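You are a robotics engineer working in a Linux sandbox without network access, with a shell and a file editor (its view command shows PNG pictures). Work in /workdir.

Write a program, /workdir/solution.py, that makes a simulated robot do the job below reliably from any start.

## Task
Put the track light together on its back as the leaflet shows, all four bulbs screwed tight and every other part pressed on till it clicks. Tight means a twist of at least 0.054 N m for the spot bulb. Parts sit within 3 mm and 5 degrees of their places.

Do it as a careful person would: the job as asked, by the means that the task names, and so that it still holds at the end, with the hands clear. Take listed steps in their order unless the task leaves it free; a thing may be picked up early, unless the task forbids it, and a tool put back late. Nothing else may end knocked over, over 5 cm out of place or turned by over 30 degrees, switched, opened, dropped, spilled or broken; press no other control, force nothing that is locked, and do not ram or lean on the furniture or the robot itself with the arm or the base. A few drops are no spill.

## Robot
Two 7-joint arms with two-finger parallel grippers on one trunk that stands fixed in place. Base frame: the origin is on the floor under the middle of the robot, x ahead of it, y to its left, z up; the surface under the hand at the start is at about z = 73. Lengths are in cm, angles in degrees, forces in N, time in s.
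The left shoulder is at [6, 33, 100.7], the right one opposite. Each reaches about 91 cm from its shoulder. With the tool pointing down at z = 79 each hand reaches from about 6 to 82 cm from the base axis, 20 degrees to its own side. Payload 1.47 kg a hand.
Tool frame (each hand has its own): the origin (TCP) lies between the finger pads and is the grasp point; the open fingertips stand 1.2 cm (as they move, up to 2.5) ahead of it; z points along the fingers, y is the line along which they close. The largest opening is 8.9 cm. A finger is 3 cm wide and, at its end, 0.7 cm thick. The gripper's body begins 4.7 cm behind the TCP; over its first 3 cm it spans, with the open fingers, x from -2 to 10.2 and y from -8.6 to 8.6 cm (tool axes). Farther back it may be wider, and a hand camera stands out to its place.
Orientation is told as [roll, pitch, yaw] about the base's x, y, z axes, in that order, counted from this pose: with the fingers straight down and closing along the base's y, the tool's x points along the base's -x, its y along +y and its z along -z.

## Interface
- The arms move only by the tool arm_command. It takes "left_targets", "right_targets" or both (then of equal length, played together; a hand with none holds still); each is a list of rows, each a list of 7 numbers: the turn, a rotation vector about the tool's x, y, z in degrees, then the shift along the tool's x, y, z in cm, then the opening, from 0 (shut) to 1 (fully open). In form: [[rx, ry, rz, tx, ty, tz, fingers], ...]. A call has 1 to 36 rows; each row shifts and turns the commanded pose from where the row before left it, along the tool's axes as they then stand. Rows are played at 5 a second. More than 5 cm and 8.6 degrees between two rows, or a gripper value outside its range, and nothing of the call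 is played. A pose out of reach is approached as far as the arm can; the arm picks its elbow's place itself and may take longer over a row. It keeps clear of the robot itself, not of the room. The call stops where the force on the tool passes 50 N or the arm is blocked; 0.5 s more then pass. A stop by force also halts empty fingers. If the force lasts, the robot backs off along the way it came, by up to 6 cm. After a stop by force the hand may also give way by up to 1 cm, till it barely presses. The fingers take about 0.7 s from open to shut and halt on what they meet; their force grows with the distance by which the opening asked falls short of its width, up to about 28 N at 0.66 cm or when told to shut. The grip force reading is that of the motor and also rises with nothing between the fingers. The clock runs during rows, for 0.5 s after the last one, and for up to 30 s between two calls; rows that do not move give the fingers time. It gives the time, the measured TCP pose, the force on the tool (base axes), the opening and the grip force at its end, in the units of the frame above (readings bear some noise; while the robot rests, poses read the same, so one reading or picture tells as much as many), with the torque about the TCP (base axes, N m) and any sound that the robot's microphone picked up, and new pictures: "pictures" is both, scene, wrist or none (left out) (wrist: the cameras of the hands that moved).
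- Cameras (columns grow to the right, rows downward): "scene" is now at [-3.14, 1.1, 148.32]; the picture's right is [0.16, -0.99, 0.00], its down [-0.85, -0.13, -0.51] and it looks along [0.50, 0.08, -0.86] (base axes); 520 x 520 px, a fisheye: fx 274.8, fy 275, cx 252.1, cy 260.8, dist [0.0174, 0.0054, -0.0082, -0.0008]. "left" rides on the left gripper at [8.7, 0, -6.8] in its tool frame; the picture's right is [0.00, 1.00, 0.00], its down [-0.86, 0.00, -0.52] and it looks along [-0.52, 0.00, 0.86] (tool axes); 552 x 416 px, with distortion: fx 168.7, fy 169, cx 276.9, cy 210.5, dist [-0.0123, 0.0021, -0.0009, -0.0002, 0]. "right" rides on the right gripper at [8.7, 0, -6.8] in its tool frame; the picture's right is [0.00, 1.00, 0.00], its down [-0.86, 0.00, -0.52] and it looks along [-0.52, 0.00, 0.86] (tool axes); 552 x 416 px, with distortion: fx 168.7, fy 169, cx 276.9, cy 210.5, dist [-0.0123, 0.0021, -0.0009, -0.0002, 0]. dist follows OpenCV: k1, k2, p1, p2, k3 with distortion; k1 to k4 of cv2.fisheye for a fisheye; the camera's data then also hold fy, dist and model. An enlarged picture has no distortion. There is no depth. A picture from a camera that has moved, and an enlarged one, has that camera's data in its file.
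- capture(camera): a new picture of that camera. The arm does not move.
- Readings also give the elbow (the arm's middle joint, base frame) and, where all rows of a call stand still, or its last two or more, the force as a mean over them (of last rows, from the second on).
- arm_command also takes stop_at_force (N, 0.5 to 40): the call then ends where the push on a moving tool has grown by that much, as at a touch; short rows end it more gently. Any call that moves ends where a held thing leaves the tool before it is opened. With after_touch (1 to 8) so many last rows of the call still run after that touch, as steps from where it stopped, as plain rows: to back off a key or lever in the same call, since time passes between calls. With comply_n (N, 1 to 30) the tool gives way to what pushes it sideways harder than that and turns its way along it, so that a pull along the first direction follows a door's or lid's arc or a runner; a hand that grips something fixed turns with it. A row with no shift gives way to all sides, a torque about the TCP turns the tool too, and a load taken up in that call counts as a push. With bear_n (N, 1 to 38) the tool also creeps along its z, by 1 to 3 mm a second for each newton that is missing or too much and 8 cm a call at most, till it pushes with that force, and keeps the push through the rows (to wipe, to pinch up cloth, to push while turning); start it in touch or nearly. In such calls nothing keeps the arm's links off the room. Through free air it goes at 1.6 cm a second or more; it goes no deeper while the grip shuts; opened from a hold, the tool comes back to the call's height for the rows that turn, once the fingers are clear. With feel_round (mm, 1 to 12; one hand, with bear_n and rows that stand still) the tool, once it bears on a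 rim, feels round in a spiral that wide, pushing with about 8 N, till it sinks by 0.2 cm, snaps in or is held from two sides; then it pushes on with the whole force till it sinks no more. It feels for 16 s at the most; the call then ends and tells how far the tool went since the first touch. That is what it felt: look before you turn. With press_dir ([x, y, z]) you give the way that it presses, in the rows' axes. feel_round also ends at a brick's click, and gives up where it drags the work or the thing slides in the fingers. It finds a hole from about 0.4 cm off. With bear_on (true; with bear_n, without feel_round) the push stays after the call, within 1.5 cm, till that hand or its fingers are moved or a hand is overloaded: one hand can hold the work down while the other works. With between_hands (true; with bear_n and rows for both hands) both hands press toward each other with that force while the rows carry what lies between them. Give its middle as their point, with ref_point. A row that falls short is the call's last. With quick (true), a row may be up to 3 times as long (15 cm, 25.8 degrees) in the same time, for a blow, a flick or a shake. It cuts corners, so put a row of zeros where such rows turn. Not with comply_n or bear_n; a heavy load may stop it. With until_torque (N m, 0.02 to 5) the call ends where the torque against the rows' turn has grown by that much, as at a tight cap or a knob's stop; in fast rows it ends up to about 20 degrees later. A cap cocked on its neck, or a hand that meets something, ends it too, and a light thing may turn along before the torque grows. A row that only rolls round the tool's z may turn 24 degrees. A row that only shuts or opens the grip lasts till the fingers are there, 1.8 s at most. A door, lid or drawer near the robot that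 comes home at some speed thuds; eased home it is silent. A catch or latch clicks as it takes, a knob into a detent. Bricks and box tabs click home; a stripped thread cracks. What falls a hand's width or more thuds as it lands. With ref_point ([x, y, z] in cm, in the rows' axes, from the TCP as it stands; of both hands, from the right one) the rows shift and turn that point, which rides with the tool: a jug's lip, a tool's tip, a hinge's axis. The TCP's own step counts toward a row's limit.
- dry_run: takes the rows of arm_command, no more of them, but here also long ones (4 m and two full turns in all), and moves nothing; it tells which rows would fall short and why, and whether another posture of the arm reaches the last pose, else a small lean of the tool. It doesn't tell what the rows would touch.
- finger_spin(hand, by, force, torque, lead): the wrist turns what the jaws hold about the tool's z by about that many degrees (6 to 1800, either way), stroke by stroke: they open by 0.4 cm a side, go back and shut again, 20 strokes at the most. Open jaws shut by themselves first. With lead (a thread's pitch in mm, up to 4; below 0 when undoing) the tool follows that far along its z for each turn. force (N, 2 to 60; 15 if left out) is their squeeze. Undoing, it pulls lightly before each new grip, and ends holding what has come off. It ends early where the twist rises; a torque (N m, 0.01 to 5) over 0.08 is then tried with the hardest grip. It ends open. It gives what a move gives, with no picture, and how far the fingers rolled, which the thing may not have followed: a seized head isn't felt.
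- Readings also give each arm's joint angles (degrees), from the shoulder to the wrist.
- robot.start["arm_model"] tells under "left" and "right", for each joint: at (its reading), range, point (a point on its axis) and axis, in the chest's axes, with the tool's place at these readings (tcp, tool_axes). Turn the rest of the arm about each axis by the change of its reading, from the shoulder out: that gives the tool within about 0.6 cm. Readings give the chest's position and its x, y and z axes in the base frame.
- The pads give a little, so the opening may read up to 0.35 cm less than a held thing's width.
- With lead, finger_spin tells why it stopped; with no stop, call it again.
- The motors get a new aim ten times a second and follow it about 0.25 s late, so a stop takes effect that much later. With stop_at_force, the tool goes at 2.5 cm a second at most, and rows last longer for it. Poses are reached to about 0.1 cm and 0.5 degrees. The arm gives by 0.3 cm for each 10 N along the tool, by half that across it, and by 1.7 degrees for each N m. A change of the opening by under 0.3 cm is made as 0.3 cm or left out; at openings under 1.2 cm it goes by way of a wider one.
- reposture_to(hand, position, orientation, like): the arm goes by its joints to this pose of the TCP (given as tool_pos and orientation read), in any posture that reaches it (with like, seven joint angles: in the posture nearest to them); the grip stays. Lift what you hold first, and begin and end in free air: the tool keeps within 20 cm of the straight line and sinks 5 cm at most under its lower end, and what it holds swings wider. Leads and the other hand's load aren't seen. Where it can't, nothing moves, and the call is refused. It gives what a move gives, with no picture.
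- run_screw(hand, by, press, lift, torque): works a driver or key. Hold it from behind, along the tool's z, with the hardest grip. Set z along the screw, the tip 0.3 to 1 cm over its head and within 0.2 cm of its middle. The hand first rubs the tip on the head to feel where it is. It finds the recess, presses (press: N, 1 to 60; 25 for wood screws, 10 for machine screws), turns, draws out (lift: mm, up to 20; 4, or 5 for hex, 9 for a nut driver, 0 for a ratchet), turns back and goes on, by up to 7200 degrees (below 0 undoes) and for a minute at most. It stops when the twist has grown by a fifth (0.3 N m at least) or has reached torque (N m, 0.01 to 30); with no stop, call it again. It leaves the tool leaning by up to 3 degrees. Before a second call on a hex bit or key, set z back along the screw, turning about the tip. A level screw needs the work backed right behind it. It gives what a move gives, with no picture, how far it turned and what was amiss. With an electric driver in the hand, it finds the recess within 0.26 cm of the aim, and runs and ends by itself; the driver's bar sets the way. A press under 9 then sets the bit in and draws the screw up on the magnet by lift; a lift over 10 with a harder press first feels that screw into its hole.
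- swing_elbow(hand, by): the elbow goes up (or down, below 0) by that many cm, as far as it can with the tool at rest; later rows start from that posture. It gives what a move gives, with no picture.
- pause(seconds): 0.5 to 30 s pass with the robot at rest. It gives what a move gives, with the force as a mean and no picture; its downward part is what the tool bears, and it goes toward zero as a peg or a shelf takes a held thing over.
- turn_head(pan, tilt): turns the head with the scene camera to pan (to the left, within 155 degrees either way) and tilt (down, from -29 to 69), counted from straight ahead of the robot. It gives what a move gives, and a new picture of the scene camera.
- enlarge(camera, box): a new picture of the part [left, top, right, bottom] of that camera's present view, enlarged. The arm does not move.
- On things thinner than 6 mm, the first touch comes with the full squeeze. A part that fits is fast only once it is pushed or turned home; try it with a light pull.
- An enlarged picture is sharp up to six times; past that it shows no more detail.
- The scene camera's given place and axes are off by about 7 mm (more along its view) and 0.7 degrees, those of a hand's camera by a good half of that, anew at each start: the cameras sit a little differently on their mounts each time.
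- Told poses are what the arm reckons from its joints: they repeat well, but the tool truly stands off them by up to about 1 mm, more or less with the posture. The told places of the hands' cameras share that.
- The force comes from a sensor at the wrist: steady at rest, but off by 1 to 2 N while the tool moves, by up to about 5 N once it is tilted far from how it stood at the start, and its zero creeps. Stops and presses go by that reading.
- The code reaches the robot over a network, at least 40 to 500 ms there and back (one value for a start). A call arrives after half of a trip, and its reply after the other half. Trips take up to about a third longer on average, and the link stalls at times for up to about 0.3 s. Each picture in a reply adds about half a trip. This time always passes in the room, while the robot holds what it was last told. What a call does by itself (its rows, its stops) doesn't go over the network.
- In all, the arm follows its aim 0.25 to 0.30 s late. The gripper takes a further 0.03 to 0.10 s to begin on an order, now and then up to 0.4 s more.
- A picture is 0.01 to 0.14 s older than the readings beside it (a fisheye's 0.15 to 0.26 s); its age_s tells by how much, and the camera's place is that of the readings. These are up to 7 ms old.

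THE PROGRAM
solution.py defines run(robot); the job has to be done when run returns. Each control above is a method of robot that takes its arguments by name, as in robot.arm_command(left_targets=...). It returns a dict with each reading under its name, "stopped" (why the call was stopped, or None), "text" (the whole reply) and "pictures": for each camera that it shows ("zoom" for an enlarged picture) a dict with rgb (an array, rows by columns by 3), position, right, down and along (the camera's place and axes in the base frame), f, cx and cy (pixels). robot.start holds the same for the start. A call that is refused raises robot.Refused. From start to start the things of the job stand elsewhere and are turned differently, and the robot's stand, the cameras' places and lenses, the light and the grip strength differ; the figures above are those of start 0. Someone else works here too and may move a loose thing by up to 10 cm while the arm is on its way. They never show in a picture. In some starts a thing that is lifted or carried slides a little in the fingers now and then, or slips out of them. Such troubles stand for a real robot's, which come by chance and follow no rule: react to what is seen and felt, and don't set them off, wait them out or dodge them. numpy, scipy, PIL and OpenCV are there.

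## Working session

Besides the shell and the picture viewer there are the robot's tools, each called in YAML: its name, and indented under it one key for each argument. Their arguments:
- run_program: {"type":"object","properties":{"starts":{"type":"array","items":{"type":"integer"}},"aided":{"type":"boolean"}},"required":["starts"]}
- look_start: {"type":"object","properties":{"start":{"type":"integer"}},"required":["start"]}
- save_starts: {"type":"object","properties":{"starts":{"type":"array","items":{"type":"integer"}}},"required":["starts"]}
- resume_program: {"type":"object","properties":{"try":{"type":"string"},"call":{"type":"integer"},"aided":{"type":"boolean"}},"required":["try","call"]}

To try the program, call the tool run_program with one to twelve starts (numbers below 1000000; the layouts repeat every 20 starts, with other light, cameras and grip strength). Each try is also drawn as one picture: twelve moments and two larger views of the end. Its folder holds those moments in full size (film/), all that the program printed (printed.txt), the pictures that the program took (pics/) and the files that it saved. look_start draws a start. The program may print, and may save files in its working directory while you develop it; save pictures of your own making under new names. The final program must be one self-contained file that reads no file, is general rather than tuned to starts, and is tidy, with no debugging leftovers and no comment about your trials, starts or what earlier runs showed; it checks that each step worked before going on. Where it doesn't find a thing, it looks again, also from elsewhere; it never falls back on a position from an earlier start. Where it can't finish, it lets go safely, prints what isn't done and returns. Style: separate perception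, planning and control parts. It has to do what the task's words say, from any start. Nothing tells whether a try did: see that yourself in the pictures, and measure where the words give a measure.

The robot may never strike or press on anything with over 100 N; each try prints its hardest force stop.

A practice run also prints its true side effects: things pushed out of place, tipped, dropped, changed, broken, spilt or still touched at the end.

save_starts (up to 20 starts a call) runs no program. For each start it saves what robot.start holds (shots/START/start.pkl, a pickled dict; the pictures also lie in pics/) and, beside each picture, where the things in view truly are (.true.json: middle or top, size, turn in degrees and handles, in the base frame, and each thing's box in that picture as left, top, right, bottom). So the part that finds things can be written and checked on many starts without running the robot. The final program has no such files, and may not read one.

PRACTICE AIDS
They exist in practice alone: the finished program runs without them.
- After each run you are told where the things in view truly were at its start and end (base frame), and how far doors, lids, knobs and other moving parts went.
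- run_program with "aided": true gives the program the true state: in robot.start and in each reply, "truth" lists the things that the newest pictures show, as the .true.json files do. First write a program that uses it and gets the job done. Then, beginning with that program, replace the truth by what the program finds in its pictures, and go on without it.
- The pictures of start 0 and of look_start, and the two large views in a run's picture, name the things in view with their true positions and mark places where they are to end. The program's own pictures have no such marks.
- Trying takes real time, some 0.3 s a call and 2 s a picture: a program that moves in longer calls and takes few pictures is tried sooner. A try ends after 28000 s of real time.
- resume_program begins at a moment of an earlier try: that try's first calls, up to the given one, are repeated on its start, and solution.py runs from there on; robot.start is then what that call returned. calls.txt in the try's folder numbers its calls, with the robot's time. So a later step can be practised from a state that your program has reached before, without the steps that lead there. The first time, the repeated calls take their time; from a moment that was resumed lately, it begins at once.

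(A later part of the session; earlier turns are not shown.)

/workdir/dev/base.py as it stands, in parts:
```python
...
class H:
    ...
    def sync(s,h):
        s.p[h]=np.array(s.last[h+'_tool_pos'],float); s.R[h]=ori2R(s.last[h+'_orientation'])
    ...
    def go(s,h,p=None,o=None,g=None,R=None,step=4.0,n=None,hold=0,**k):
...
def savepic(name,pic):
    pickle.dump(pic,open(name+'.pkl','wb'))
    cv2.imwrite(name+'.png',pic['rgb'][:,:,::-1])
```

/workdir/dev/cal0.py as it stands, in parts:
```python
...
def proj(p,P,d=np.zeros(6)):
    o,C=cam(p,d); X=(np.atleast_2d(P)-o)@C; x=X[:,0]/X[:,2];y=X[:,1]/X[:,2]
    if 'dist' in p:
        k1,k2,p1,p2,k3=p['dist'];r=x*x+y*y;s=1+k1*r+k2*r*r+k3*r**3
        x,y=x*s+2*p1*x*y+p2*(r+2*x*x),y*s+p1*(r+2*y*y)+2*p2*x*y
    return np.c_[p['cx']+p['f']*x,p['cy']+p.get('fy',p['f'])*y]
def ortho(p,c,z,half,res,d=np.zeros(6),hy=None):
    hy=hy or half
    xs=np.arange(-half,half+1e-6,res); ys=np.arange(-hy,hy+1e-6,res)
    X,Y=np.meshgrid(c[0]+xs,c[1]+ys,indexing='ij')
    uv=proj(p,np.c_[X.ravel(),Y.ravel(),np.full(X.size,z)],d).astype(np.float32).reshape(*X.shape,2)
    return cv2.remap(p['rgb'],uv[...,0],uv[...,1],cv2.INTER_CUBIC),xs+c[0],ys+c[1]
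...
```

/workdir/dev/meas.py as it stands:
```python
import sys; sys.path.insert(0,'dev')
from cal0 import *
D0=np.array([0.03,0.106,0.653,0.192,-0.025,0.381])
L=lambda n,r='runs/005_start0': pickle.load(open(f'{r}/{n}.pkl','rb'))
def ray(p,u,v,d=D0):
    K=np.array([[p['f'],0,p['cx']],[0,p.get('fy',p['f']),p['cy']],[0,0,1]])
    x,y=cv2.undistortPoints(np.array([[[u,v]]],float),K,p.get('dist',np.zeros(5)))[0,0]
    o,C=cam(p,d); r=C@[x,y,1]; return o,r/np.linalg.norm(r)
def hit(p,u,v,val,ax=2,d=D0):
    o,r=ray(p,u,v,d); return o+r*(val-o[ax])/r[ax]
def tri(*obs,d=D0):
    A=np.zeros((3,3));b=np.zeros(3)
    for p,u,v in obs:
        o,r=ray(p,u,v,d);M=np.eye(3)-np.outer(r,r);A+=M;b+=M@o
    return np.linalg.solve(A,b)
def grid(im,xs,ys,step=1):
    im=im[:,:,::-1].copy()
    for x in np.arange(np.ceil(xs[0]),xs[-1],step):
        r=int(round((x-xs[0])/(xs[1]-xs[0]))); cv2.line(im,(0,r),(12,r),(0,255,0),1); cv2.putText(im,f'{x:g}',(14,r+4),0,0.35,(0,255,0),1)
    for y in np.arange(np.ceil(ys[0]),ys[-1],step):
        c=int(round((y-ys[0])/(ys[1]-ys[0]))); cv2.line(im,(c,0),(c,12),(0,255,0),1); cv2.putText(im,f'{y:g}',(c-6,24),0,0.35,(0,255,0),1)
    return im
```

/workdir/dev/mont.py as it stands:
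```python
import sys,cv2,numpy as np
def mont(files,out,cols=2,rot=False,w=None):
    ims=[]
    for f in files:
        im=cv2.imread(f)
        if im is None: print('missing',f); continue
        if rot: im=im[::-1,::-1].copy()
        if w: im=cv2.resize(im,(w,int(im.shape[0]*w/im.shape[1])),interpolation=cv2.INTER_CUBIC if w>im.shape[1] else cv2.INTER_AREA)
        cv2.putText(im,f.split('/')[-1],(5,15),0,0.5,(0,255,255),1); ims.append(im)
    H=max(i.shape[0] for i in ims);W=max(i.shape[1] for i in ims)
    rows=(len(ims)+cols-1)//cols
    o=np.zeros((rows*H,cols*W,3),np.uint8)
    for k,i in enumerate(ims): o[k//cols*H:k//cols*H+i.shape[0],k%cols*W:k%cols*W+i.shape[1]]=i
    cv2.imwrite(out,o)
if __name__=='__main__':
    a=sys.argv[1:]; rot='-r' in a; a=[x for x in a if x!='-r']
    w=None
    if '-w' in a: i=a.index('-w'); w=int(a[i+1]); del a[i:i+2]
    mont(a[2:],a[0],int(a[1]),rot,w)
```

```bash
cd /workdir; python3 - <<'EOF'
import sys; sys.path.insert(0,'dev')
from meas import *
ims=[]
for n,c in [('t0',(66,26)),('t1',(66,19)),('t2',(66,10)),('t3',(66,1.7))]:
    im,xs,ys=ortho(L(n),c,77.4,3.2,0.0125,D0,hy=9); ims.append(grid(im,xs,ys))
cv2.imwrite('pics/m1.png',np.vstack([i[100:-100] if 0 else i for i in ims])[::1])
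# profiles
def prof(n,c,z,ax,half,off=0):
    p=L(n); t=np.arange(-half,half,0.01)
    P=np.c_[np.full(len(t),c[0]),np.full(len(t),c[1]),np.full(len(t),z)].astype(float); P[:,ax]+=t
    vals=0
    for o in np.linspace(-0.2,0.2,9):
        Q=P.copy();Q[:,1-ax]+=o
        uv=proj(p,Q,D0).astype(np.float32); vals=vals+cv2.remap(p['rgb'].mean(2).astype(np.float32),uv[None,:,0],uv[None,:,1],cv2.INTER_LINEAR)[0]/9
    g=np.gradient(cv2.GaussianBlur(vals[None],(0,0),2)[0])
    k=[i for i in range(2,len(t)-2) if abs(g[i])>0.8 and abs(g[i])>=abs(g[i-1]) and abs(g[i])>abs(g[i+1])]
    print(n,c,z,'xy'[ax],[(round(float(c[ax]+t[i]),2),round(float(g[i]),1)) for i in k])
prof('t0z0',(66,31.8),77.4,0,3);prof('t0z0',(66,28.8),77.4,0,3);prof('t0z0',(66,31),77.4,1,3.5);prof('t0z0',(67.2,31),77.4,1,3.5)
prof('t1z0',(66,20),77.4,0,3);prof('t1z0',(66,21),77.4,1,3.5)
prof('t2z0',(66,10),77.4,0,3);prof('t2z0',(66,13),77.4,1,5)
prof('t3z0',(66,-1),77.4,0,3);prof('t3z0',(66,1.7),77.4,1,3.5)
prof('t0',(66,24),77.4,1,6);prof('t1',(66,19),77.4,1,9);prof('t2',(66,10),77.4,1,9);prof('t4z0',(66,1.7),77.4,1,4)
for z in (75.2,75.4,75.6):
    prof('t4z0',(66,1.7),z,0,8);prof('t4z0',(69,1.7),z,1,8);prof('t3',(69,1.7),z,1,8);prof('t2',(69,1.7),z,1,8)
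    prof('t0z0',(66,28),z,0,4);prof('t0',(68.3,27.5),z,1,2);prof('t1',(68.3,27.5),z,1,2)
EOF
```

```text
t0z0 (66, 31.8) 77.4 x [(64.11, -1.0), (64.2, 24.5), (64.3, 2.2), (65.07, -4.9), (65.18, -19.5), (65.29, 3.5), (66.65, -3.9), (66.77, 24.3), (66.87, 4.4), (67.63, -2.9), (67.73, -23.9)]
t0z0 (66, 28.8) 77.4 x [(63.4, 1.8), (64.2, 25.1), (64.29, 3.1), (65.04, -4.5), (65.18, -22.1), (65.31, 5.4), (66.64, -6.4), (66.77, 25.0), (66.87, 4.6), (67.63, -3.7), (67.73, -25.2), (68.64, 1.6), (68.76, -2.7)]
t0z0 (66, 31) 77.4 y [(27.98, 18.8), (29.45, -5.1), (29.62, -8.0), (29.83, 10.4), (29.93, 5.2), (31.14, -14.6), (31.25, -6.1), (31.39, 6.4), (31.45, -1.0), (32.09, -2.3), (32.22, -4.3), (32.31, 9.2), (32.41, 3.5), (33.17, -14.6), (33.27, 1.7)]
t0z0 (67.2, 31) 77.4 y [(27.98, 42.5), (32.26, -25.1), (32.33, 4.1), (32.43, 3.3), (33.05, -1.0), (33.17, -17.5), (33.24, 2.1)]
t1z0 (66, 20) 77.4 x [(64.21, 24.8), (64.3, 3.6), (65.06, -4.9), (65.18, -21.3), (65.31, 4.9), (66.65, -6.1), (66.77, 25.1), (66.88, 5.2), (67.64, -3.3), (67.74, -25.4)]
t1z0 (66, 21) 77.4 y [(17.91, 20.8), (22.04, -2.8), (22.1, -1.0), (22.18, 11.5), (22.28, 2.1)]
t2z0 (66, 10) 77.4 x [(64.19, 24.0), (65.05, -5.0), (65.16, -17.8), (65.29, 4.1), (66.63, -7.0), (66.75, 26.4), (66.86, 5.1), (67.62, -2.2), (67.72, -27.1)]
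t2z0 (66, 13) 77.4 y [(11.56, -4.0), (11.69, 19.9), (15.21, -1.0), (15.3, -18.5), (15.5, -7.1)]
t3z0 (66, -1) 77.4 x [(64.23, 8.2), (65.07, -5.9), (65.2, -20.3), (65.33, 3.8), (66.67, -7.0), (66.79, 27.6), (66.9, 5.1), (67.66, -3.7), (68.05, 0.9)]
t3z0 (66, 1.7) 77.4 y [(0.06, -4.5), (0.2, 22.8), (3.0, -17.2), (3.24, -3.7), (3.3, 1.7), (3.41, 7.1)]
t0 (66, 24) 77.4 y [(23.4, 29.4), (26.26, -11.5), (26.39, 4.3), (29.42, -2.9), (29.55, -2.7), (29.87, 7.7)]
t1 (66, 19) 77.4 y [(13.38, 31.6), (15.74, -11.7), (15.87, 3.9), (22.01, -1.8), (22.18, 6.0), (25.76, -6.5), (26.32, 2.7)]
t2 (66, 10) 77.4 y [(3.33, 12.9), (11.48, -1.6), (11.65, 8.8), (15.32, -6.2), (15.85, 2.0)]
t4z0 (66, 1.7) 77.4 y [(0.04, -4.4), (0.14, -1.4), (0.26, 17.5), (3.18, -16.8), (3.38, 6.0)]
t4z0 (66, 1.7) 75.2 x [(58.91, 12.7), (59.99, -3.9), (60.1, -10.8), (60.26, 12.6), (60.48, 4.0), (63.85, -5.6), (63.95, -1.3), (64.04, 11.2), (64.14, 3.1), (64.93, -4.0), (65.05, -1.2), (65.1, 1.7), (65.15, -5.3), (65.2, 1.4), (66.58, -3.7), (66.7, -3.9), (66.79, 17.0), (66.92, 3.9), (67.72, -3.4), (67.82, -1.1), (71.51, -4.5), (71.76, -16.5), (71.91, 11.7), (72.02, 4.6), (73.01, -2.7), (73.1, -13.6), (73.4, 14.5), (73.49, -1.0)]
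t4z0 (69, 1.7) 75.2 y [(-4.45, 12.9), (-4.03, 18.8), (-3.78, 3.6), (7.23, -2.6), (7.32, -0.8), (7.46, -14.9)]
t3 (69, 1.7) 75.2 y [(-4.05, 10.5), (-3.79, 3.0), (7.44, -6.1)]
t2 (69, 1.7) 75.2 y [(2.5, 33.6), (7.12, -2.0), (7.48, -8.6), (7.78, 0.9)]
t0z0 (66, 28) 75.2 x [(62.91, 22.1), (63.73, -0.8), (63.85, 2.7), (63.94, 3.9), (64.78, -4.4), (64.94, -22.6), (65.09, 5.3), (66.59, -6.3), (66.74, 23.8), (66.86, 4.1), (67.72, -4.3), (69.01, -23.3)]
t0 (68.3, 27.5) 75.2 y [(26.48, 13.7), (28.49, -12.0), (28.72, 2.8)]
t1 (68.3, 27.5) 75.2 y [(26.55, 5.8), (26.64, 6.1), (28.6, -8.2)]
t4z0 (66, 1.7) 75.4 x [(58.96, 12.9), (60.04, -4.0), (60.14, -11.0), (60.31, 12.7), (60.52, 4.1), (63.87, -5.6), (63.97, -1.3), (64.06, 11.2), (64.16, 3.1), (64.95, -4.0), (65.06, -1.2), (65.11, 1.7), (65.16, -5.4), (65.21, 1.3), (66.58, -3.7), (66.7, -4.0), (66.8, 17.1), (66.92, 4.0), (67.71, -3.4), (67.82, -1.1), (71.48, -4.5), (71.73, -16.6), (71.88, 11.7), (71.99, 4.6), (72.97, -2.7), (73.06, -13.6), (73.16, 0.8), (73.36, 14.6), (73.45, -1.0)]
t4z0 (69, 1.7) 75.4 y [(-4.41, 12.9), (-4.0, 18.6), (-3.75, 3.6), (7.19, -2.6), (7.28, -0.8), (7.43, -15.0)]
t3 (69, 1.7) 75.4 y [(-4.01, 10.7), (-3.75, 3.1), (7.35, -6.2)]
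t2 (69, 1.7) 75.4 y [(2.57, 33.6), (7.15, -2.0), (7.5, -8.7), (7.8, 0.9)]
t0z0 (66, 28) 75.4 x [(62.96, 22.4), (63.76, -0.8), (63.88, 2.5), (63.97, 3.9), (64.81, -4.4), (64.96, -22.4), (65.11, 5.3), (66.6, -6.3), (66.74, 23.9), (66.86, 4.1), (67.71, -4.3), (68.99, -23.2)]
t0 (68.3, 27.5) 75.4 y [(26.51, 13.9), (28.51, -12.0), (28.73, 2.8)]
t1 (68.3, 27.5) 75.4 y [(26.56, 6.2), (28.5, -8.3)]
t4z0 (66, 1.7) 75.6 x [(59.01, 12.9), (60.09, -4.0), (60.19, -10.9), (60.35, 12.8), (60.56, 4.1), (63.89, -5.6), (63.99, -1.3), (64.08, 11.2), (64.18, 3.1), (64.96, -4.1), (65.07, -1.2), (65.12, 1.7), (65.17, -5.4), (65.23, 1.3), (66.58, -3.7), (66.7, -4.0), (66.8, 17.4), (66.92, 4.0), (67.71, -3.4), (67.81, -1.1), (71.45, -4.6), (71.7, -16.6), (71.85, 11.8), (71.95, 4.6), (72.93, -2.7), (73.02, -13.7), (73.12, 0.8), (73.32, 14.6), (73.41, -1.0)]
t4z0 (69, 1.7) 75.6 y [(-4.37, 12.8), (-3.96, 19.0), (-3.71, 3.6), (7.16, -2.7), (7.25, -0.8), (7.39, -15.2)]
t3 (69, 1.7) 75.6 y [(-3.97, 10.9), (-3.71, 3.1), (7.28, -6.3)]
t2 (69, 1.7) 75.6 y [(2.65, 33.8), (7.18, -2.0), (7.52, -8.8), (7.82, 0.9)]
t0z0 (66, 28) 75.6 x [(63.0, 22.4), (63.79, -0.8), (63.91, 2.5), (64.0, 3.8), (64.83, -4.4), (64.99, -22.5), (65.13, 5.4), (66.6, -6.4), (66.74, 24.1), (66.86, 4.2), (67.7, -4.3), (68.97, -23.0)]
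t0 (68.3, 27.5) 75.6 y [(26.55, 13.7), (28.52, -12.2), (28.73, 2.8)]
t1 (68.3, 27.5) 75.6 y [(26.5, 6.3), (28.41, -8.4)]
```

View /workdir/pics/m1.png

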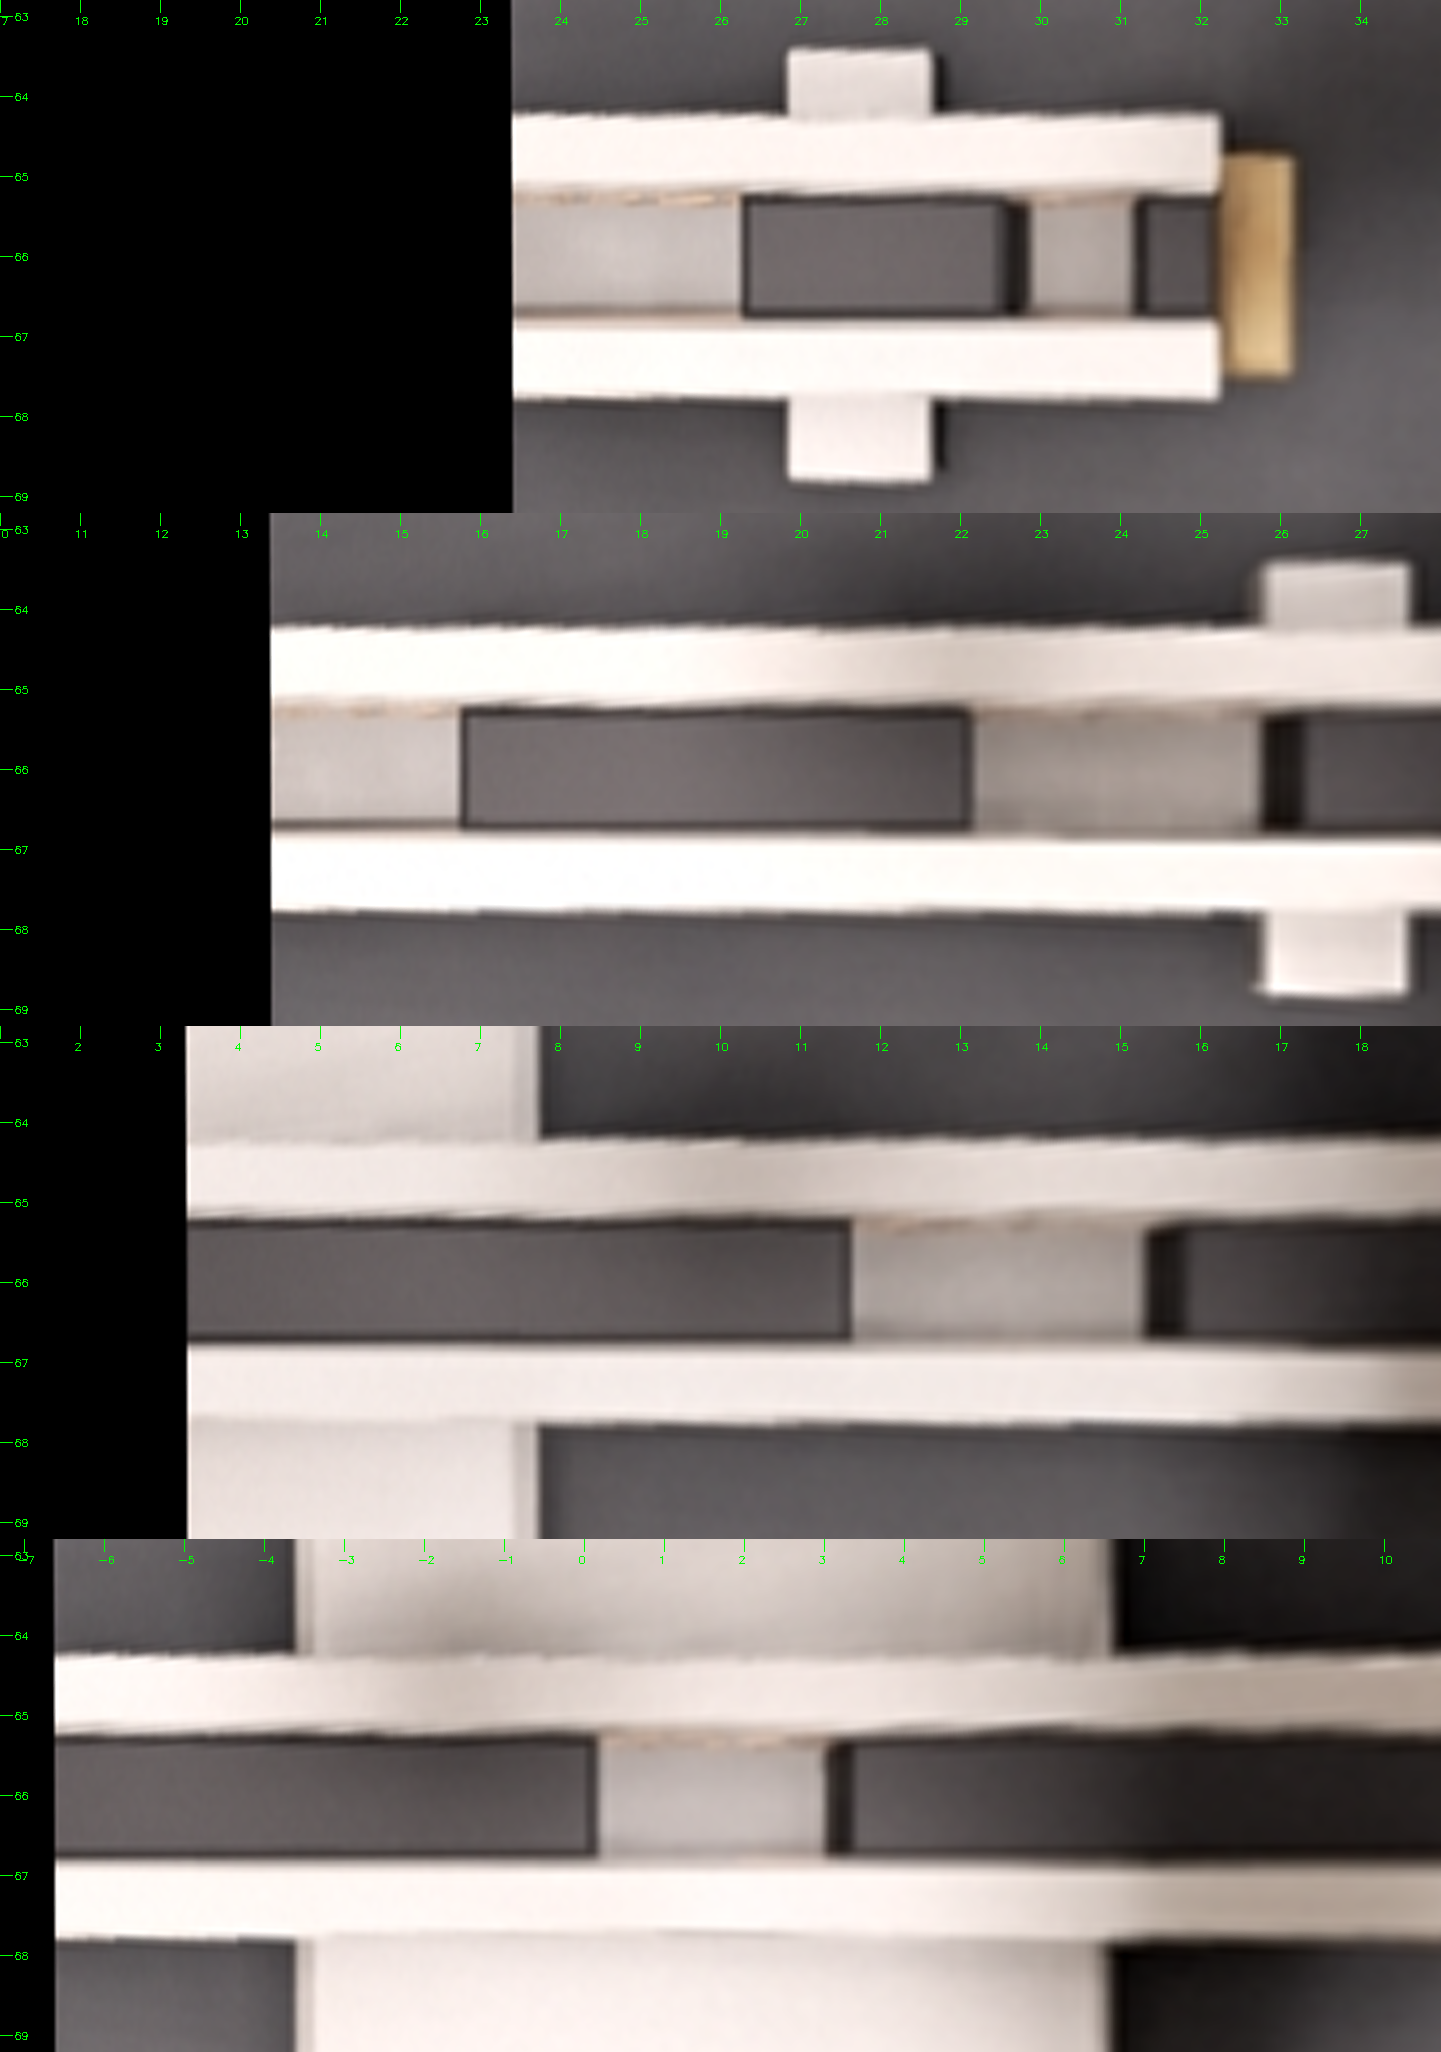

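```bash
cd /workdir
cat > dev/exp.py <<'EOF'
def px(pic,P):
    d=np.array(P)-pic['position']; z=d@pic['along']
    return pic['cx']+pic['f']*(d@pic['right'])/z, pic['cy']+pic['f']*(d@pic['down'])/z
def ext(w): return 1.2+np.sqrt(5.5**2-(3.5465-(8.9-w)/2)**2)-4.204
def sounds(r): return [l for l in r['text'].split('\n') if not l.startswith(('left_','right_','t:','chest','head'))]
def zoom(h,cam,box,name):
    r=h.r.enlarge(camera=cam,box=box); z=r['pictures']['zoom']
    z['tool_p']=h.last[cam+'_tool_pos'];z['tool_o']=h.last[cam+'_orientation'];z['w']=h.last[cam+'_gripper_width']
    savepic(name,z)
def pick(h,hand,xy,top,depth,w,yaw,safe=90,g=0.0):
    o=[0,0,yaw]
    p=h.p[hand].copy()
    if p[2]<safe: h.go(hand,[p[0],p[1],safe])
    h.go(hand,[xy[0],xy[1],max(safe,88)],o,g=min(1,(w+1.6)/8.89))
    z=top-depth+ext(w)
    h.go(hand,[xy[0],xy[1],z],o,step=2.5,hold=1)
    r=h.go(hand,g=g,hold=3); print(sounds(r))
    h.go(hand,[xy[0],xy[1],z+3],o,step=1.5)
    h.go(hand,[xy[0],xy[1],safe],o,hold=2)
    return z
def probe(h,hand,z_end,dz=0.1,fmax=35):
    while h.p[hand][2]>z_end:
        p=h.p[hand]-[0,0,dz]
        r=h.go(hand,p); s=sounds(r)
        if s: print('   ',s,{k:v for k,v in r.items() if 'sound' in k})
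        if r[hand+'_force'][2]>fmax or r['stopped']: break
def show(h,hand,name):
    p0=h.p[hand].copy();R=h.R[hand].copy()
    h.go(hand,[48,12,104],[0,0,90])
    h.go(hand,[42,0,108],[-60,0,90],hold=2)
    r=h.r.turn_head(pan=0,tilt=40); pic=r['pictures']['scene']
    P=h.p[hand]+h.R[hand]@[0,0,2.5]
    u,v=px(pic,P)
    r=h.r.enlarge(camera='scene',box=[int(u-35),int(v-35),int(u+35),int(v+35)]); savepic(name,r['pictures']['zoom'])
    h.go(hand,[48,12,104],[0,0,90])
def start(robot):
    h=H(robot)
    r=robot.reposture_to(hand='right',position=[48,-25,106],orientation=[0,0,-90],like=[11,-5,0,110,0,75,-79]); h.last=r; h.sync('right')
    r=robot.reposture_to(hand='left',position=[48,25,106],orientation=[0,0,90],like=[11,-5,0,110,0,75,-79]); h.last=r; h.sync('left')
    return h
def sideview(h,name,hand='left'):
    # the other hand looks at the held part from the side and a little below
    other='right' if hand=='left' else 'left'; s=1 if hand=='left' else -1
    h.go(hand,[50,s*8,108],[0,0,s*90+s*0],hold=1)
    h.go(other,[50,-s*18,98],[s*75,0,0],hold=2) if 0 else None
EOF
cat dev/base.py dev/exp.py > solution.py; cat >> solution.py <<'EOF'
def run(robot):
    h=start(robot); L='left'; o=[0,0,90]; BOX=[166,170,386,335]
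    # end stop
    z=pick(h,L,(70.8,39.2),77.6,1.0,3.5,90); zoom(h,L,BOX,'ih_stop')
    h.go(L,[66,30.4,z+3.4],o,hold=2); zoom(h,L,BOX,'pre_stop')
    h.go(L,[66,30.4,z+2.8],o); probe(h,L,z+0.6,0.15)
    zoom(h,L,BOX,'in_stop')
    h.go(L,g=0.6,hold=2); h.go(L,h.p[L]+[0,0,8])
    z=pick(h,L,(63,39.2),77.55,1.0,3.2,90); zoom(h,L,BOX,'ih_conn')
    h.go(L,[66,1.7,90],o); h.go(L,[66,1.7,z+3.4],o,hold=2); zoom(h,L,BOX,'pre_conn')
    h.go(L,[66,1.7,z+2.8],o); probe(h,L,z+0.6,0.15)
    zoom(h,L,BOX,'in_conn')
    h.go(L,g=0.6,hold=2); h.go(L,h.p[L]+[0,0,8]); h.go(L,[60,25,92])
    z=pick(h,L,(54.5,25.7),78.2,1.3,3.2,90,safe=92); zoom(h,L,BOX,'ih_adap')
    h.go(L,[66,24.2,92],o); h.go(L,[66,24.2,z+3.4],o,hold=2); zoom(h,L,BOX,'pre_adap')
    h.go(L,[66,24.2,z+2.8],o); probe(h,L,z+0.6,0.15)
    zoom(h,L,BOX,'in_adap')
    h.go(L,g=0.6,hold=2); h.go(L,h.p[L]+[0,0,12],pictures='wrist')
EOF
```

```text
(no output)
```

run_program:
  starts: [0]

```text
start 0: the program ran to its end; ended at 95 s after 87 calls; force stops 0; side effects: none; picture: runs/006_start0/film.png
truly, at the start (base frame, cm): end stop middle [70.8, 39.2, 76.2], turned -90.0 degrees; track adapter middle [54.5, 25.7, 78.8], turned -90.0 degrees; track adapter middle [54.5, -13.3, 78.8], turned -90.0 degrees; track adapter middle [54.5, -22.3, 78.8], turned -90.0 degrees; end stop middle [70.8, -35.8, 76.2], turned -90.0 degrees; lamp holder middle [45.5, 16.9, 77.2], turned -90.0 degrees; lamp holder middle [45.5, -4.1, 77.2], turned -90.0 degrees; power connector middle [63.0, 39.2, 76.2], turned -90.0 degrees; lamp holder middle [45.5, -13.5, 77.2], turned -90.0 degrees; spot bulb middle [45.5, 35.2, 78.3], turned -90.0 degrees; connector cover middle [63.5, -36.6, 76.9], turned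 -90.0 degrees; spot bulb middle [45.5, -22.8, 78.3], turned -90.0 degrees; spot bulb middle [45.5, -31.8, 78.3], turned -90.0 degrees; lamp shade middle [54.5, 35.2, 77.7], turned -90.0 degrees; track adapter middle [54.5, 16.7, 78.8], turned -90.0 degrees; lamp shade middle [54.5, -3.8, 77.7], turned -90.0 degrees
truly, at the end (base frame, cm): end stop middle [66.0, 30.4, 77.7], turned -90.0 degrees; track adapter middle [66.0, 24.2, 80.6], turned -90.0 degrees; track adapter middle [54.5, -13.3, 78.8], turned -90.0 degrees; track adapter middle [54.5, -22.3, 78.8], turned -90.0 degrees; end stop middle [70.8, -35.8, 76.2], turned -90.0 degrees; lamp holder middle [45.5, 16.9, 77.2], turned -90.0 degrees; lamp holder middle [45.5, -4.1, 77.2], turned -90.0 degrees; power connector middle [66.0, 1.7, 77.8], turned -90.0 degrees; lamp holder middle [45.5, -13.5, 77.2], turned -90.0 degrees; spot bulb middle [45.5, 35.2, 78.3], turned -90.0 degrees; connector cover middle [63.5, -36.6, 76.9], turned -90.0 degrees; spot bulb middle [45.5, -22.8, 78.3], turned -90.0 degrees; spot bulb middle [45.5, -31.8, 78.3], turned -90.0 degrees; lamp shade middle [54.5, 35.2, 77.7], turned -90.0 degrees; track adapter middle [54.5, 16.7, 78.8], turned -90.0 degrees; lamp shade middle [54.5, -3.8, 77.7], turned -90.0 degrees
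3.2 28.2 stop None t 81.6
    ["left joints allow a turn about the tool's z of: [120.0, -290.0]"] {}
go left [66.   24.2  81.25] -> [65.92, 24.09, 81.55] [-0.2, 0.2, 89.9] F [0.4, 0.4, 6.4] T [0.03, 0.02, 0.01] w 3.2 28.0 stop None t 82.5
    ["left joints allow a turn about the tool's z of: [120.0, -290.0]"] {}
go left [66.  24.2 81.1] -> [65.94, 24.07, 81.29] [0.0, 0.2, 89.9] F [-0.5, -0.1, 6.0] T [0.12, 0.03, 0.01] w 3.2 27.9 stop None t 83.3
    ["left joints allow a turn about the tool's z of: [120.0, -290.0]"] {}
go left [66.   24.2  80.95] -> [65.93, 24.07, 81.28] [-0.1, 0.2, 89.9] F [-0.1, 0.4, 7.7] T [0.06, 0.02, -0.02] w 3.2 28.5 stop None t 84.2
    ["left joints allow a turn about the tool's z of: [120.0, -290.0]"] {}
go left [66.  24.2 80.8] -> [65.95, 24.07, 81.24] [0.0, 0.2, 89.9] F [-2.7, 0.2, 9.6] T [0.11, 0.07, 0.0] w 3.2 28.3 stop None t 85.2
    ["left joints allow a turn about the tool's z of: [120.0, -290.0]"] {}
go left [66.   24.2  80.65] -> [65.94, 24.07, 81.25] [-0.1, 0.2, 89.9] F [-1.8, 0.4, 10.8] T [0.12, 0.1, -0.01] w 3.2 28.0 stop None t 86.0
    ["left joints allow a turn about the tool's z of: [120.0, -290.0]"] {}
go left [66.  24.2 80.5] -> [65.94, 24.07, 81.22] [-0.1, 0.2, 89.9] F [-3.1, 0.7, 12.0] T [0.09, 0.02, 0.01] w 3.2 27.7 stop None t 86.9
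    ["left joints allow a turn about the tool's z of: [120.0, -290.0]"] {}
go left [66.   24.2  80.35] -> [65.95, 24.08, 81.14] [-0.1, 0.2, 89.9] F [-4.6, 1.1, 14.9] T [0.08, 0.09, 0.01] w 3.2 28.2 stop None t 87.8
    ["left joints allow a turn about the tool's z of: [120.0, -290.0]"] {}
go left [66.  24.2 80.2] -> [65.95, 24.08, 81.11] [-0.1, 0.2, 89.9] F [-5.5, 0.9, 16.7] T [0.14, 0.15, 0.01] w 3.2 27.7 stop None t 88.6
    ["left joints allow a turn about the tool's z of: [120.0, -290.0]"] {}
go left [66.   24.2  80.05] -> [65.95, 24.06, 81.08] [-0.1, 0.2, 89.9] F [-6.6, 1.3, 18.5] T [0.11, 0.16, 0.02] w 3.2 27.7 stop None t 89.5
    ["left joints allow a turn about the tool's z of: [120.0, -290.0]"] {}
go left [66.  24.2 79.9] -> [65.95, 24.06, 81.05] [-0.1, 0.2, 89.9] F [-7.4, 1.6, 19.9] T [0.1, 0.22, 0.02] w 3.2 27.7 stop None t 90.3
    ["left joints allow a turn about the tool's z of: [120.0, -290.0]"] {}
go left [66.  24.2 79.9] -> [65.96, 24.05, 81.05] [0.0, 0.2, 89.9] F [-0.3, -0.2, 0.7] T [0.02, -0.05, 0.0] w 5.29 0.1 stop None t 93.2
go left [66.  24.2 91.9] -> [65.89, 24.16, 91.87] [-0.1, 0.2, 89.9] F [0.2, -0.4, 0.3] T [0.05, 0.03, 0.0] w 5.29 0.1 stop None t 94.6
```

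```bash
cd /workdir; R=runs/006_start0; grep -v 'joints allow a turn about the tool.s z of: \[[-0-9., ]*\]"\] *\({}\)\?$' $R/printed.txt | sed 's/go left//; s/stop None//; s/ T \[[^]]*\]//' | cut -c1-170 | head -90; python3 dev/mont.py pics/m1.png 3 -w 440 $R/ih_stop.png $R/pre_stop.png $R/in_stop.png $R/ih_conn.png $R/pre_conn.png $R/in_conn.png $R/ih_adap.png $R/pre_adap.png $R/in_adap.png
```

```text
 [70.8 39.2 90. ] -> [70.84, 39.16, 89.98] [0.0, 0.2, 90.0] F [-0.8, -0.4, 0.9] w 5.08 0.1  t 6.6
 [70.8  39.2  79.03] -> [70.7, 39.03, 78.82] [0.1, 0.2, 89.7] F [-0.1, -0.2, 0.0] w 5.08 0.1  t 8.5
 [70.8  39.2  79.03] -> [70.74, 39.04, 78.86] [0.1, 0.2, 89.7] F [-0.2, -0.2, 0.0] w 3.53 27.8  t 10.3
 [70.8  39.2  82.03] -> [70.77, 39.06, 81.91] [0.0, 0.2, 89.7] F [0.3, -0.6, -0.3] w 3.53 28.3  t 11.4
 [70.8 39.2 90. ] -> [70.72, 39.08, 89.85] [0.0, 0.2, 89.7] F [-0.1, -0.3, -0.1] w 3.53 27.4  t 12.8
 [66.   30.4  82.43] -> [65.98, 30.26, 82.32] [0.0, 0.2, 89.7] F [-0.3, -0.2, 0.2] w 3.53 27.6  t 14.8
 [66.   30.4  81.83] -> [65.9, 30.26, 81.73] [0.1, 0.2, 89.7] F [-0.3, -0.3, 0.3] w 3.53 28.3  t 15.8
 [66.   30.4  81.68] -> [65.95, 30.26, 81.6] [0.0, 0.2, 89.7] F [-0.4, -0.4, 0.4] w 3.53 28.1  t 16.7
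 [66.   30.4  81.53] -> [65.94, 30.26, 81.39] [0.1, 0.2, 89.7] F [0.1, 0.0, -0.5] w 3.53 28.1  t 17.5
 [66.   30.4  81.38] -> [65.95, 30.25, 81.29] [0.0, 0.2, 89.7] F [-0.5, -0.2, 0.0] w 3.53 28.0  t 18.4
 [66.   30.4  81.23] -> [65.93, 30.27, 81.16] [0.0, 0.2, 89.7] F [-0.1, -0.2, -0.1] w 3.53 27.7  t 19.2
 [66.   30.4  81.08] -> [65.94, 30.25, 80.96] [0.1, 0.2, 89.7] F [-0.5, -0.5, 0.0] w 3.53 27.9  t 20.1
 [66.   30.4  80.93] -> [65.98, 30.25, 80.85] [0.0, 0.2, 89.7] F [-0.5, -0.7, -0.2] w 3.53 27.5  t 20.9
 [66.   30.4  80.78] -> [65.95, 30.25, 80.66] [0.0, 0.2, 89.7] F [0.0, -0.2, -0.4] w 3.53 28.3  t 21.8
 [66.   30.4  80.63] -> [65.96, 30.25, 80.51] [0.0, 0.2, 89.7] F [0.3, -0.8, 0.1] w 3.53 27.8  t 22.6
 [66.   30.4  80.48] -> [65.96, 30.23, 80.41] [0.0, 0.2, 89.7] F [0.4, -0.9, -0.1] w 3.53 28.0  t 23.5
 [66.   30.4  80.33] -> [66.0, 30.22, 80.41] [0.0, 0.2, 89.7] F [-0.8, -0.6, 3.3] w 3.53 27.6  t 24.3
 [66.   30.4  80.18] -> [66.01, 30.22, 80.4] [-0.1, 0.1, 89.7] F [-0.4, -0.5, 4.3] w 3.53 27.9  t 25.4
 [66.   30.4  80.03] -> [66.01, 30.22, 80.4] [-0.1, 0.1, 89.7] F [-1.5, -0.4, 5.9] w 3.53 28.3  t 26.2
 [66.   30.4  79.88] -> [66.01, 30.22, 80.4] [-0.1, 0.1, 89.7] F [-3.3, -0.6, 9.3] w 3.53 27.9  t 27.1
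 [66.   30.4  79.73] -> [66.0, 30.23, 80.38] [-0.1, 0.1, 89.8] F [-4.3, -0.3, 10.9] w 3.53 28.3  t 27.9
 [66.   30.4  79.58] -> [66.0, 30.23, 80.38] [-0.1, 0.1, 89.8] F [-6.0, -0.4, 14.2] w 3.53 28.0  t 28.8
 [66.   30.4  79.58] -> [66.01, 30.22, 80.4] [0.0, 0.2, 89.7] F [0.3, -0.7, 0.0] w 5.29 0.1  t 31.2
 [66.   30.4  87.58] -> [65.9, 30.23, 87.51] [0.0, 0.2, 89.7] F [-0.1, -0.1, 0.4] w 5.29 0.2  t 32.4
 [66.  30.4 90. ] -> [65.94, 30.37, 89.9] [0.0, 0.2, 89.7] F [-0.1, -0.7, 0.0] w 5.29 0.0  t 33.4
 [63.  39.2 90. ] -> [62.92, 39.0, 89.83] [0.0, 0.3, 89.6] F [-0.5, -0.2, 0.4] w 4.79 0.0  t 34.7
 [63.  39.2 79. ] -> [62.92, 39.03, 78.84] [0.1, 0.2, 89.7] F [0.1, -0.8, 0.2] w 4.79 0.0  t 36.5
 [63.  39.2 79. ] -> [62.92, 39.04, 78.84] [0.1, 0.2, 89.7] F [0.1, -0.6, 0.4] w 3.2 28.4  t 38.1
 [63.  39.2 82. ] -> [62.95, 39.04, 81.85] [0.1, 0.2, 89.7] F [-0.3, -0.2, -0.3] w 3.2 27.7  t 39.2
 [63.  39.2 90. ] -> [62.96, 39.1, 89.9] [0.0, 0.2, 89.7] F [-0.4, -0.4, -0.2] w 3.2 27.3  t 40.6
 [66.   1.7 90. ] -> [65.94, 1.7, 90.07] [0.1, 0.2, 89.7] F [-0.1, -0.8, -0.3] w 3.2 27.9  t 44.3
 [66.   1.7 82.4] -> [65.82, 1.65, 82.46] [0.1, 0.2, 89.7] F [-0.3, 0.0, -0.1] w 3.2 27.7  t 45.7
 [66.   1.7 81.8] -> [65.91, 1.53, 81.83] [0.1, 0.2, 89.7] F [0.0, -0.5, -0.1] w 3.2 27.8  t 47.5
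 [66.    1.7  81.65] -> [65.87, 1.52, 81.69] [0.1, 0.2, 89.7] F [-0.1, -0.5, -0.3] w 3.2 28.2  t 48.4
 [66.   1.7 81.5] -> [65.89, 1.55, 81.48] [0.1, 0.1, 89.7] F [0.2, 0.4, -0.7] w 3.2 27.3  t 49.2
 [66.    1.7  81.35] -> [65.92, 1.57, 81.36] [0.0, 0.2, 89.7] F [0.6, -0.1, 0.7] w 3.2 28.4  t 50.1
 [66.   1.7 81.2] -> [65.96, 1.54, 81.3] [-0.1, 0.2, 89.7] F [0.9, -0.5, 2.3] w 3.2 28.1  t 51.0
 [66.    1.7  81.05] -> [65.96, 1.55, 81.28] [-0.2, 0.4, 89.8] F [3.2, -1.1, 1.9] w 3.2 27.9  t 51.8
 [66.   1.7 80.9] -> [65.98, 1.57, 81.17] [-0.1, 0.2, 89.9] F [1.7, 0.4, 4.2] w 3.2 28.5  t 52.6
 [66.    1.7  80.75] -> [65.98, 1.56, 81.14] [-0.2, 0.2, 89.9] F [0.6, 0.7, 6.0] w 3.2 28.3  t 53.5
 [66.   1.7 80.6] -> [66.0, 1.53, 81.13] [-0.2, 0.2, 89.9] F [-0.2, 1.0, 7.4] w 3.2 27.6  t 54.3
 [66.    1.7  80.45] -> [66.0, 1.52, 81.11] [-0.2, 0.2, 89.9] F [-1.4, 1.3, 8.9] w 3.2 27.4  t 55.2
 [66.   1.7 80.3] -> [65.99, 1.52, 81.04] [-0.2, 0.2, 89.9] F [-2.9, 2.2, 11.5] w 3.2 28.0  t 56.0
 [66.    1.7  80.15] -> [65.99, 1.52, 81.02] [-0.3, 0.3, 89.9] F [-3.2, 1.7, 12.7] w 3.2 28.7  t 56.9
 [66.   1.7 80. ] -> [65.99, 1.51, 80.99] [-0.3, 0.3, 89.9] F [-4.0, 2.1, 14.0] w 3.2 27.9  t 57.7
 [66.    1.7  79.85] -> [65.97, 1.51, 80.96] [-0.3, 0.3, 89.9] F [-5.0, 2.9, 15.5] w 3.2 28.1  t 58.6
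 [66.   1.7 79.7] -> [65.99, 1.5, 80.61] [-0.3, 0.3, 89.9] F [-3.1, 1.5, 12.7] w 3.2 27.7  t 59.5
 [66.    1.7  79.55] -> [65.99, 1.5, 80.48] [-0.3, 0.2, 89.9] F [-3.3, 1.5, 12.7] w 3.2 27.6  t 60.3
 [66.    1.7  79.55] -> [65.99, 1.5, 80.49] [-0.3, 0.2, 89.9] F [0.2, -0.5, 0.4] w 5.29 0.1  t 62.3
 [66.    1.7  87.55] -> [65.87, 1.59, 87.62] [0.1, 0.4, 89.9] F [-0.2, -0.3, 0.5] w 5.29 0.1  t 63.5
 [60. 25. 92.] -> [59.88, 24.92, 91.94] [0.2, 0.4, 89.8] F [-0.1, -0.9, -0.3] w 5.29 0.0  t 65.6
 [54.5 25.7 92. ] -> [54.41, 25.68, 91.94] [0.1, 0.4, 89.9] F [-0.3, -0.3, 0.7] w 4.79 0.1  t 66.6
 [54.5  25.7  79.35] -> [54.34, 25.57, 79.24] [0.2, 0.4, 89.9] F [-0.1, -0.1, 0.5] w 4.79 0.3  t 68.7
 [54.5  25.7  79.35] -> [54.38, 25.58, 79.27] [0.2, 0.4, 89.9] F [-0.1, -0.2, 0.5] w 3.2 27.8  t 70.5
 [54.5  25.7  82.35] -> [54.38, 25.59, 82.27] [0.2, 0.4, 89.9] F [0.1, -0.1, -0.7] w 3.2 27.8  t 71.6
 [54.5 25.7 92. ] -> [54.4, 25.64, 91.95] [0.2, 0.4, 89.9] F [0.3, -0.5, -0.4] w 3.2 27.3  t 73.2
 [66.  24.2 92. ] -> [65.9, 24.1, 91.9] [0.3, 0.4, 89.9] F [0.0, -0.4, -0.1] w 3.2 27.8  t 74.8
 [66.   24.2  82.75] -> [65.84, 24.06, 82.68] [0.1, 0.2, 89.9] F [0.2, 0.0, -0.3] w 3.2 27.8  t 76.4
 [66.   24.2  82.15] -> [65.94, 24.05, 82.16] [0.0, 0.3, 89.9] F [-0.1, -0.2, 0.4] w 3.2 27.7  t 77.4
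 [66.  24.2 82. ] -> [65.95, 24.1, 81.99] [0.0, 0.2, 89.9] F [0.0, -0.1, -0.2] w 3.2 27.7  t 78.2
 [66.   24.2  81.85] -> [65.91, 24.1, 81.81] [0.1, 0.2, 89.9] F [0.1, -0.4, -0.5] w 3.2 28.2  t 79.1
 [66.  24.2 81.7] -> [65.96, 24.1, 81.76] [0.0, 0.2, 89.9] F [0.2, 0.0, 1.1] w 3.2 28.0  t 79.9
 [66.   24.2  81.55] -> [65.93, 24.08, 81.69] [-0.2, 0.2, 89.9] F [2.0, -0.3, 2.6] w 3.2 28.2  t 80.8
 [66.  24.2 81.4] -> [65.94, 24.09, 81.6] [0.0, 0.2, 89.9] F [-0.4, -0.1, 5.0] w 3.2 28.2  t 81.6
 [66.   24.2  81.25] -> [65.92, 24.09, 81.55] [-0.2, 0.2, 89.9] F [0.4, 0.4, 6.4] w 3.2 28.0  t 82.5
 [66.  24.2 81.1] -> [65.94, 24.07, 81.29] [0.0, 0.2, 89.9] F [-0.5, -0.1, 6.0] w 3.2 27.9  t 83.3
 [66.   24.2  80.95] -> [65.93, 24.07, 81.28] [-0.1, 0.2, 89.9] F [-0.1, 0.4, 7.7] w 3.2 28.5  t 84.2
 [66.  24.2 80.8] -> [65.95, 24.07, 81.24] [0.0, 0.2, 89.9] F [-2.7, 0.2, 9.6] w 3.2 28.3  t 85.2
 [66.   24.2  80.65] -> [65.94, 24.07, 81.25] [-0.1, 0.2, 89.9] F [-1.8, 0.4, 10.8] w 3.2 28.0  t 86.0
 [66.  24.2 80.5] -> [65.94, 24.07, 81.22] [-0.1, 0.2, 89.9] F [-3.1, 0.7, 12.0] w 3.2 27.7  t 86.9
 [66.   24.2  80.35] -> [65.95, 24.08, 81.14] [-0.1, 0.2, 89.9] F [-4.6, 1.1, 14.9] w 3.2 28.2  t 87.8
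 [66.  24.2 80.2] -> [65.95, 24.08, 81.11] [-0.1, 0.2, 89.9] F [-5.5, 0.9, 16.7] w 3.2 27.7  t 88.6
 [66.   24.2  80.05] -> [65.95, 24.06, 81.08] [-0.1, 0.2, 89.9] F [-6.6, 1.3, 18.5] w 3.2 27.7  t 89.5
 [66.  24.2 79.9] -> [65.95, 24.06, 81.05] [-0.1, 0.2, 89.9] F [-7.4, 1.6, 19.9] w 3.2 27.7  t 90.3
 [66.  24.2 79.9] -> [65.96, 24.05, 81.05] [0.0, 0.2, 89.9] F [-0.3, -0.2, 0.7] w 5.29 0.1  t 93.2
 [66.  24.2 91.9] -> [65.89, 24.16, 91.87] [-0.1, 0.2, 89.9] F [0.2, -0.4, 0.3] w 5.29 0.1  t 94.6
```

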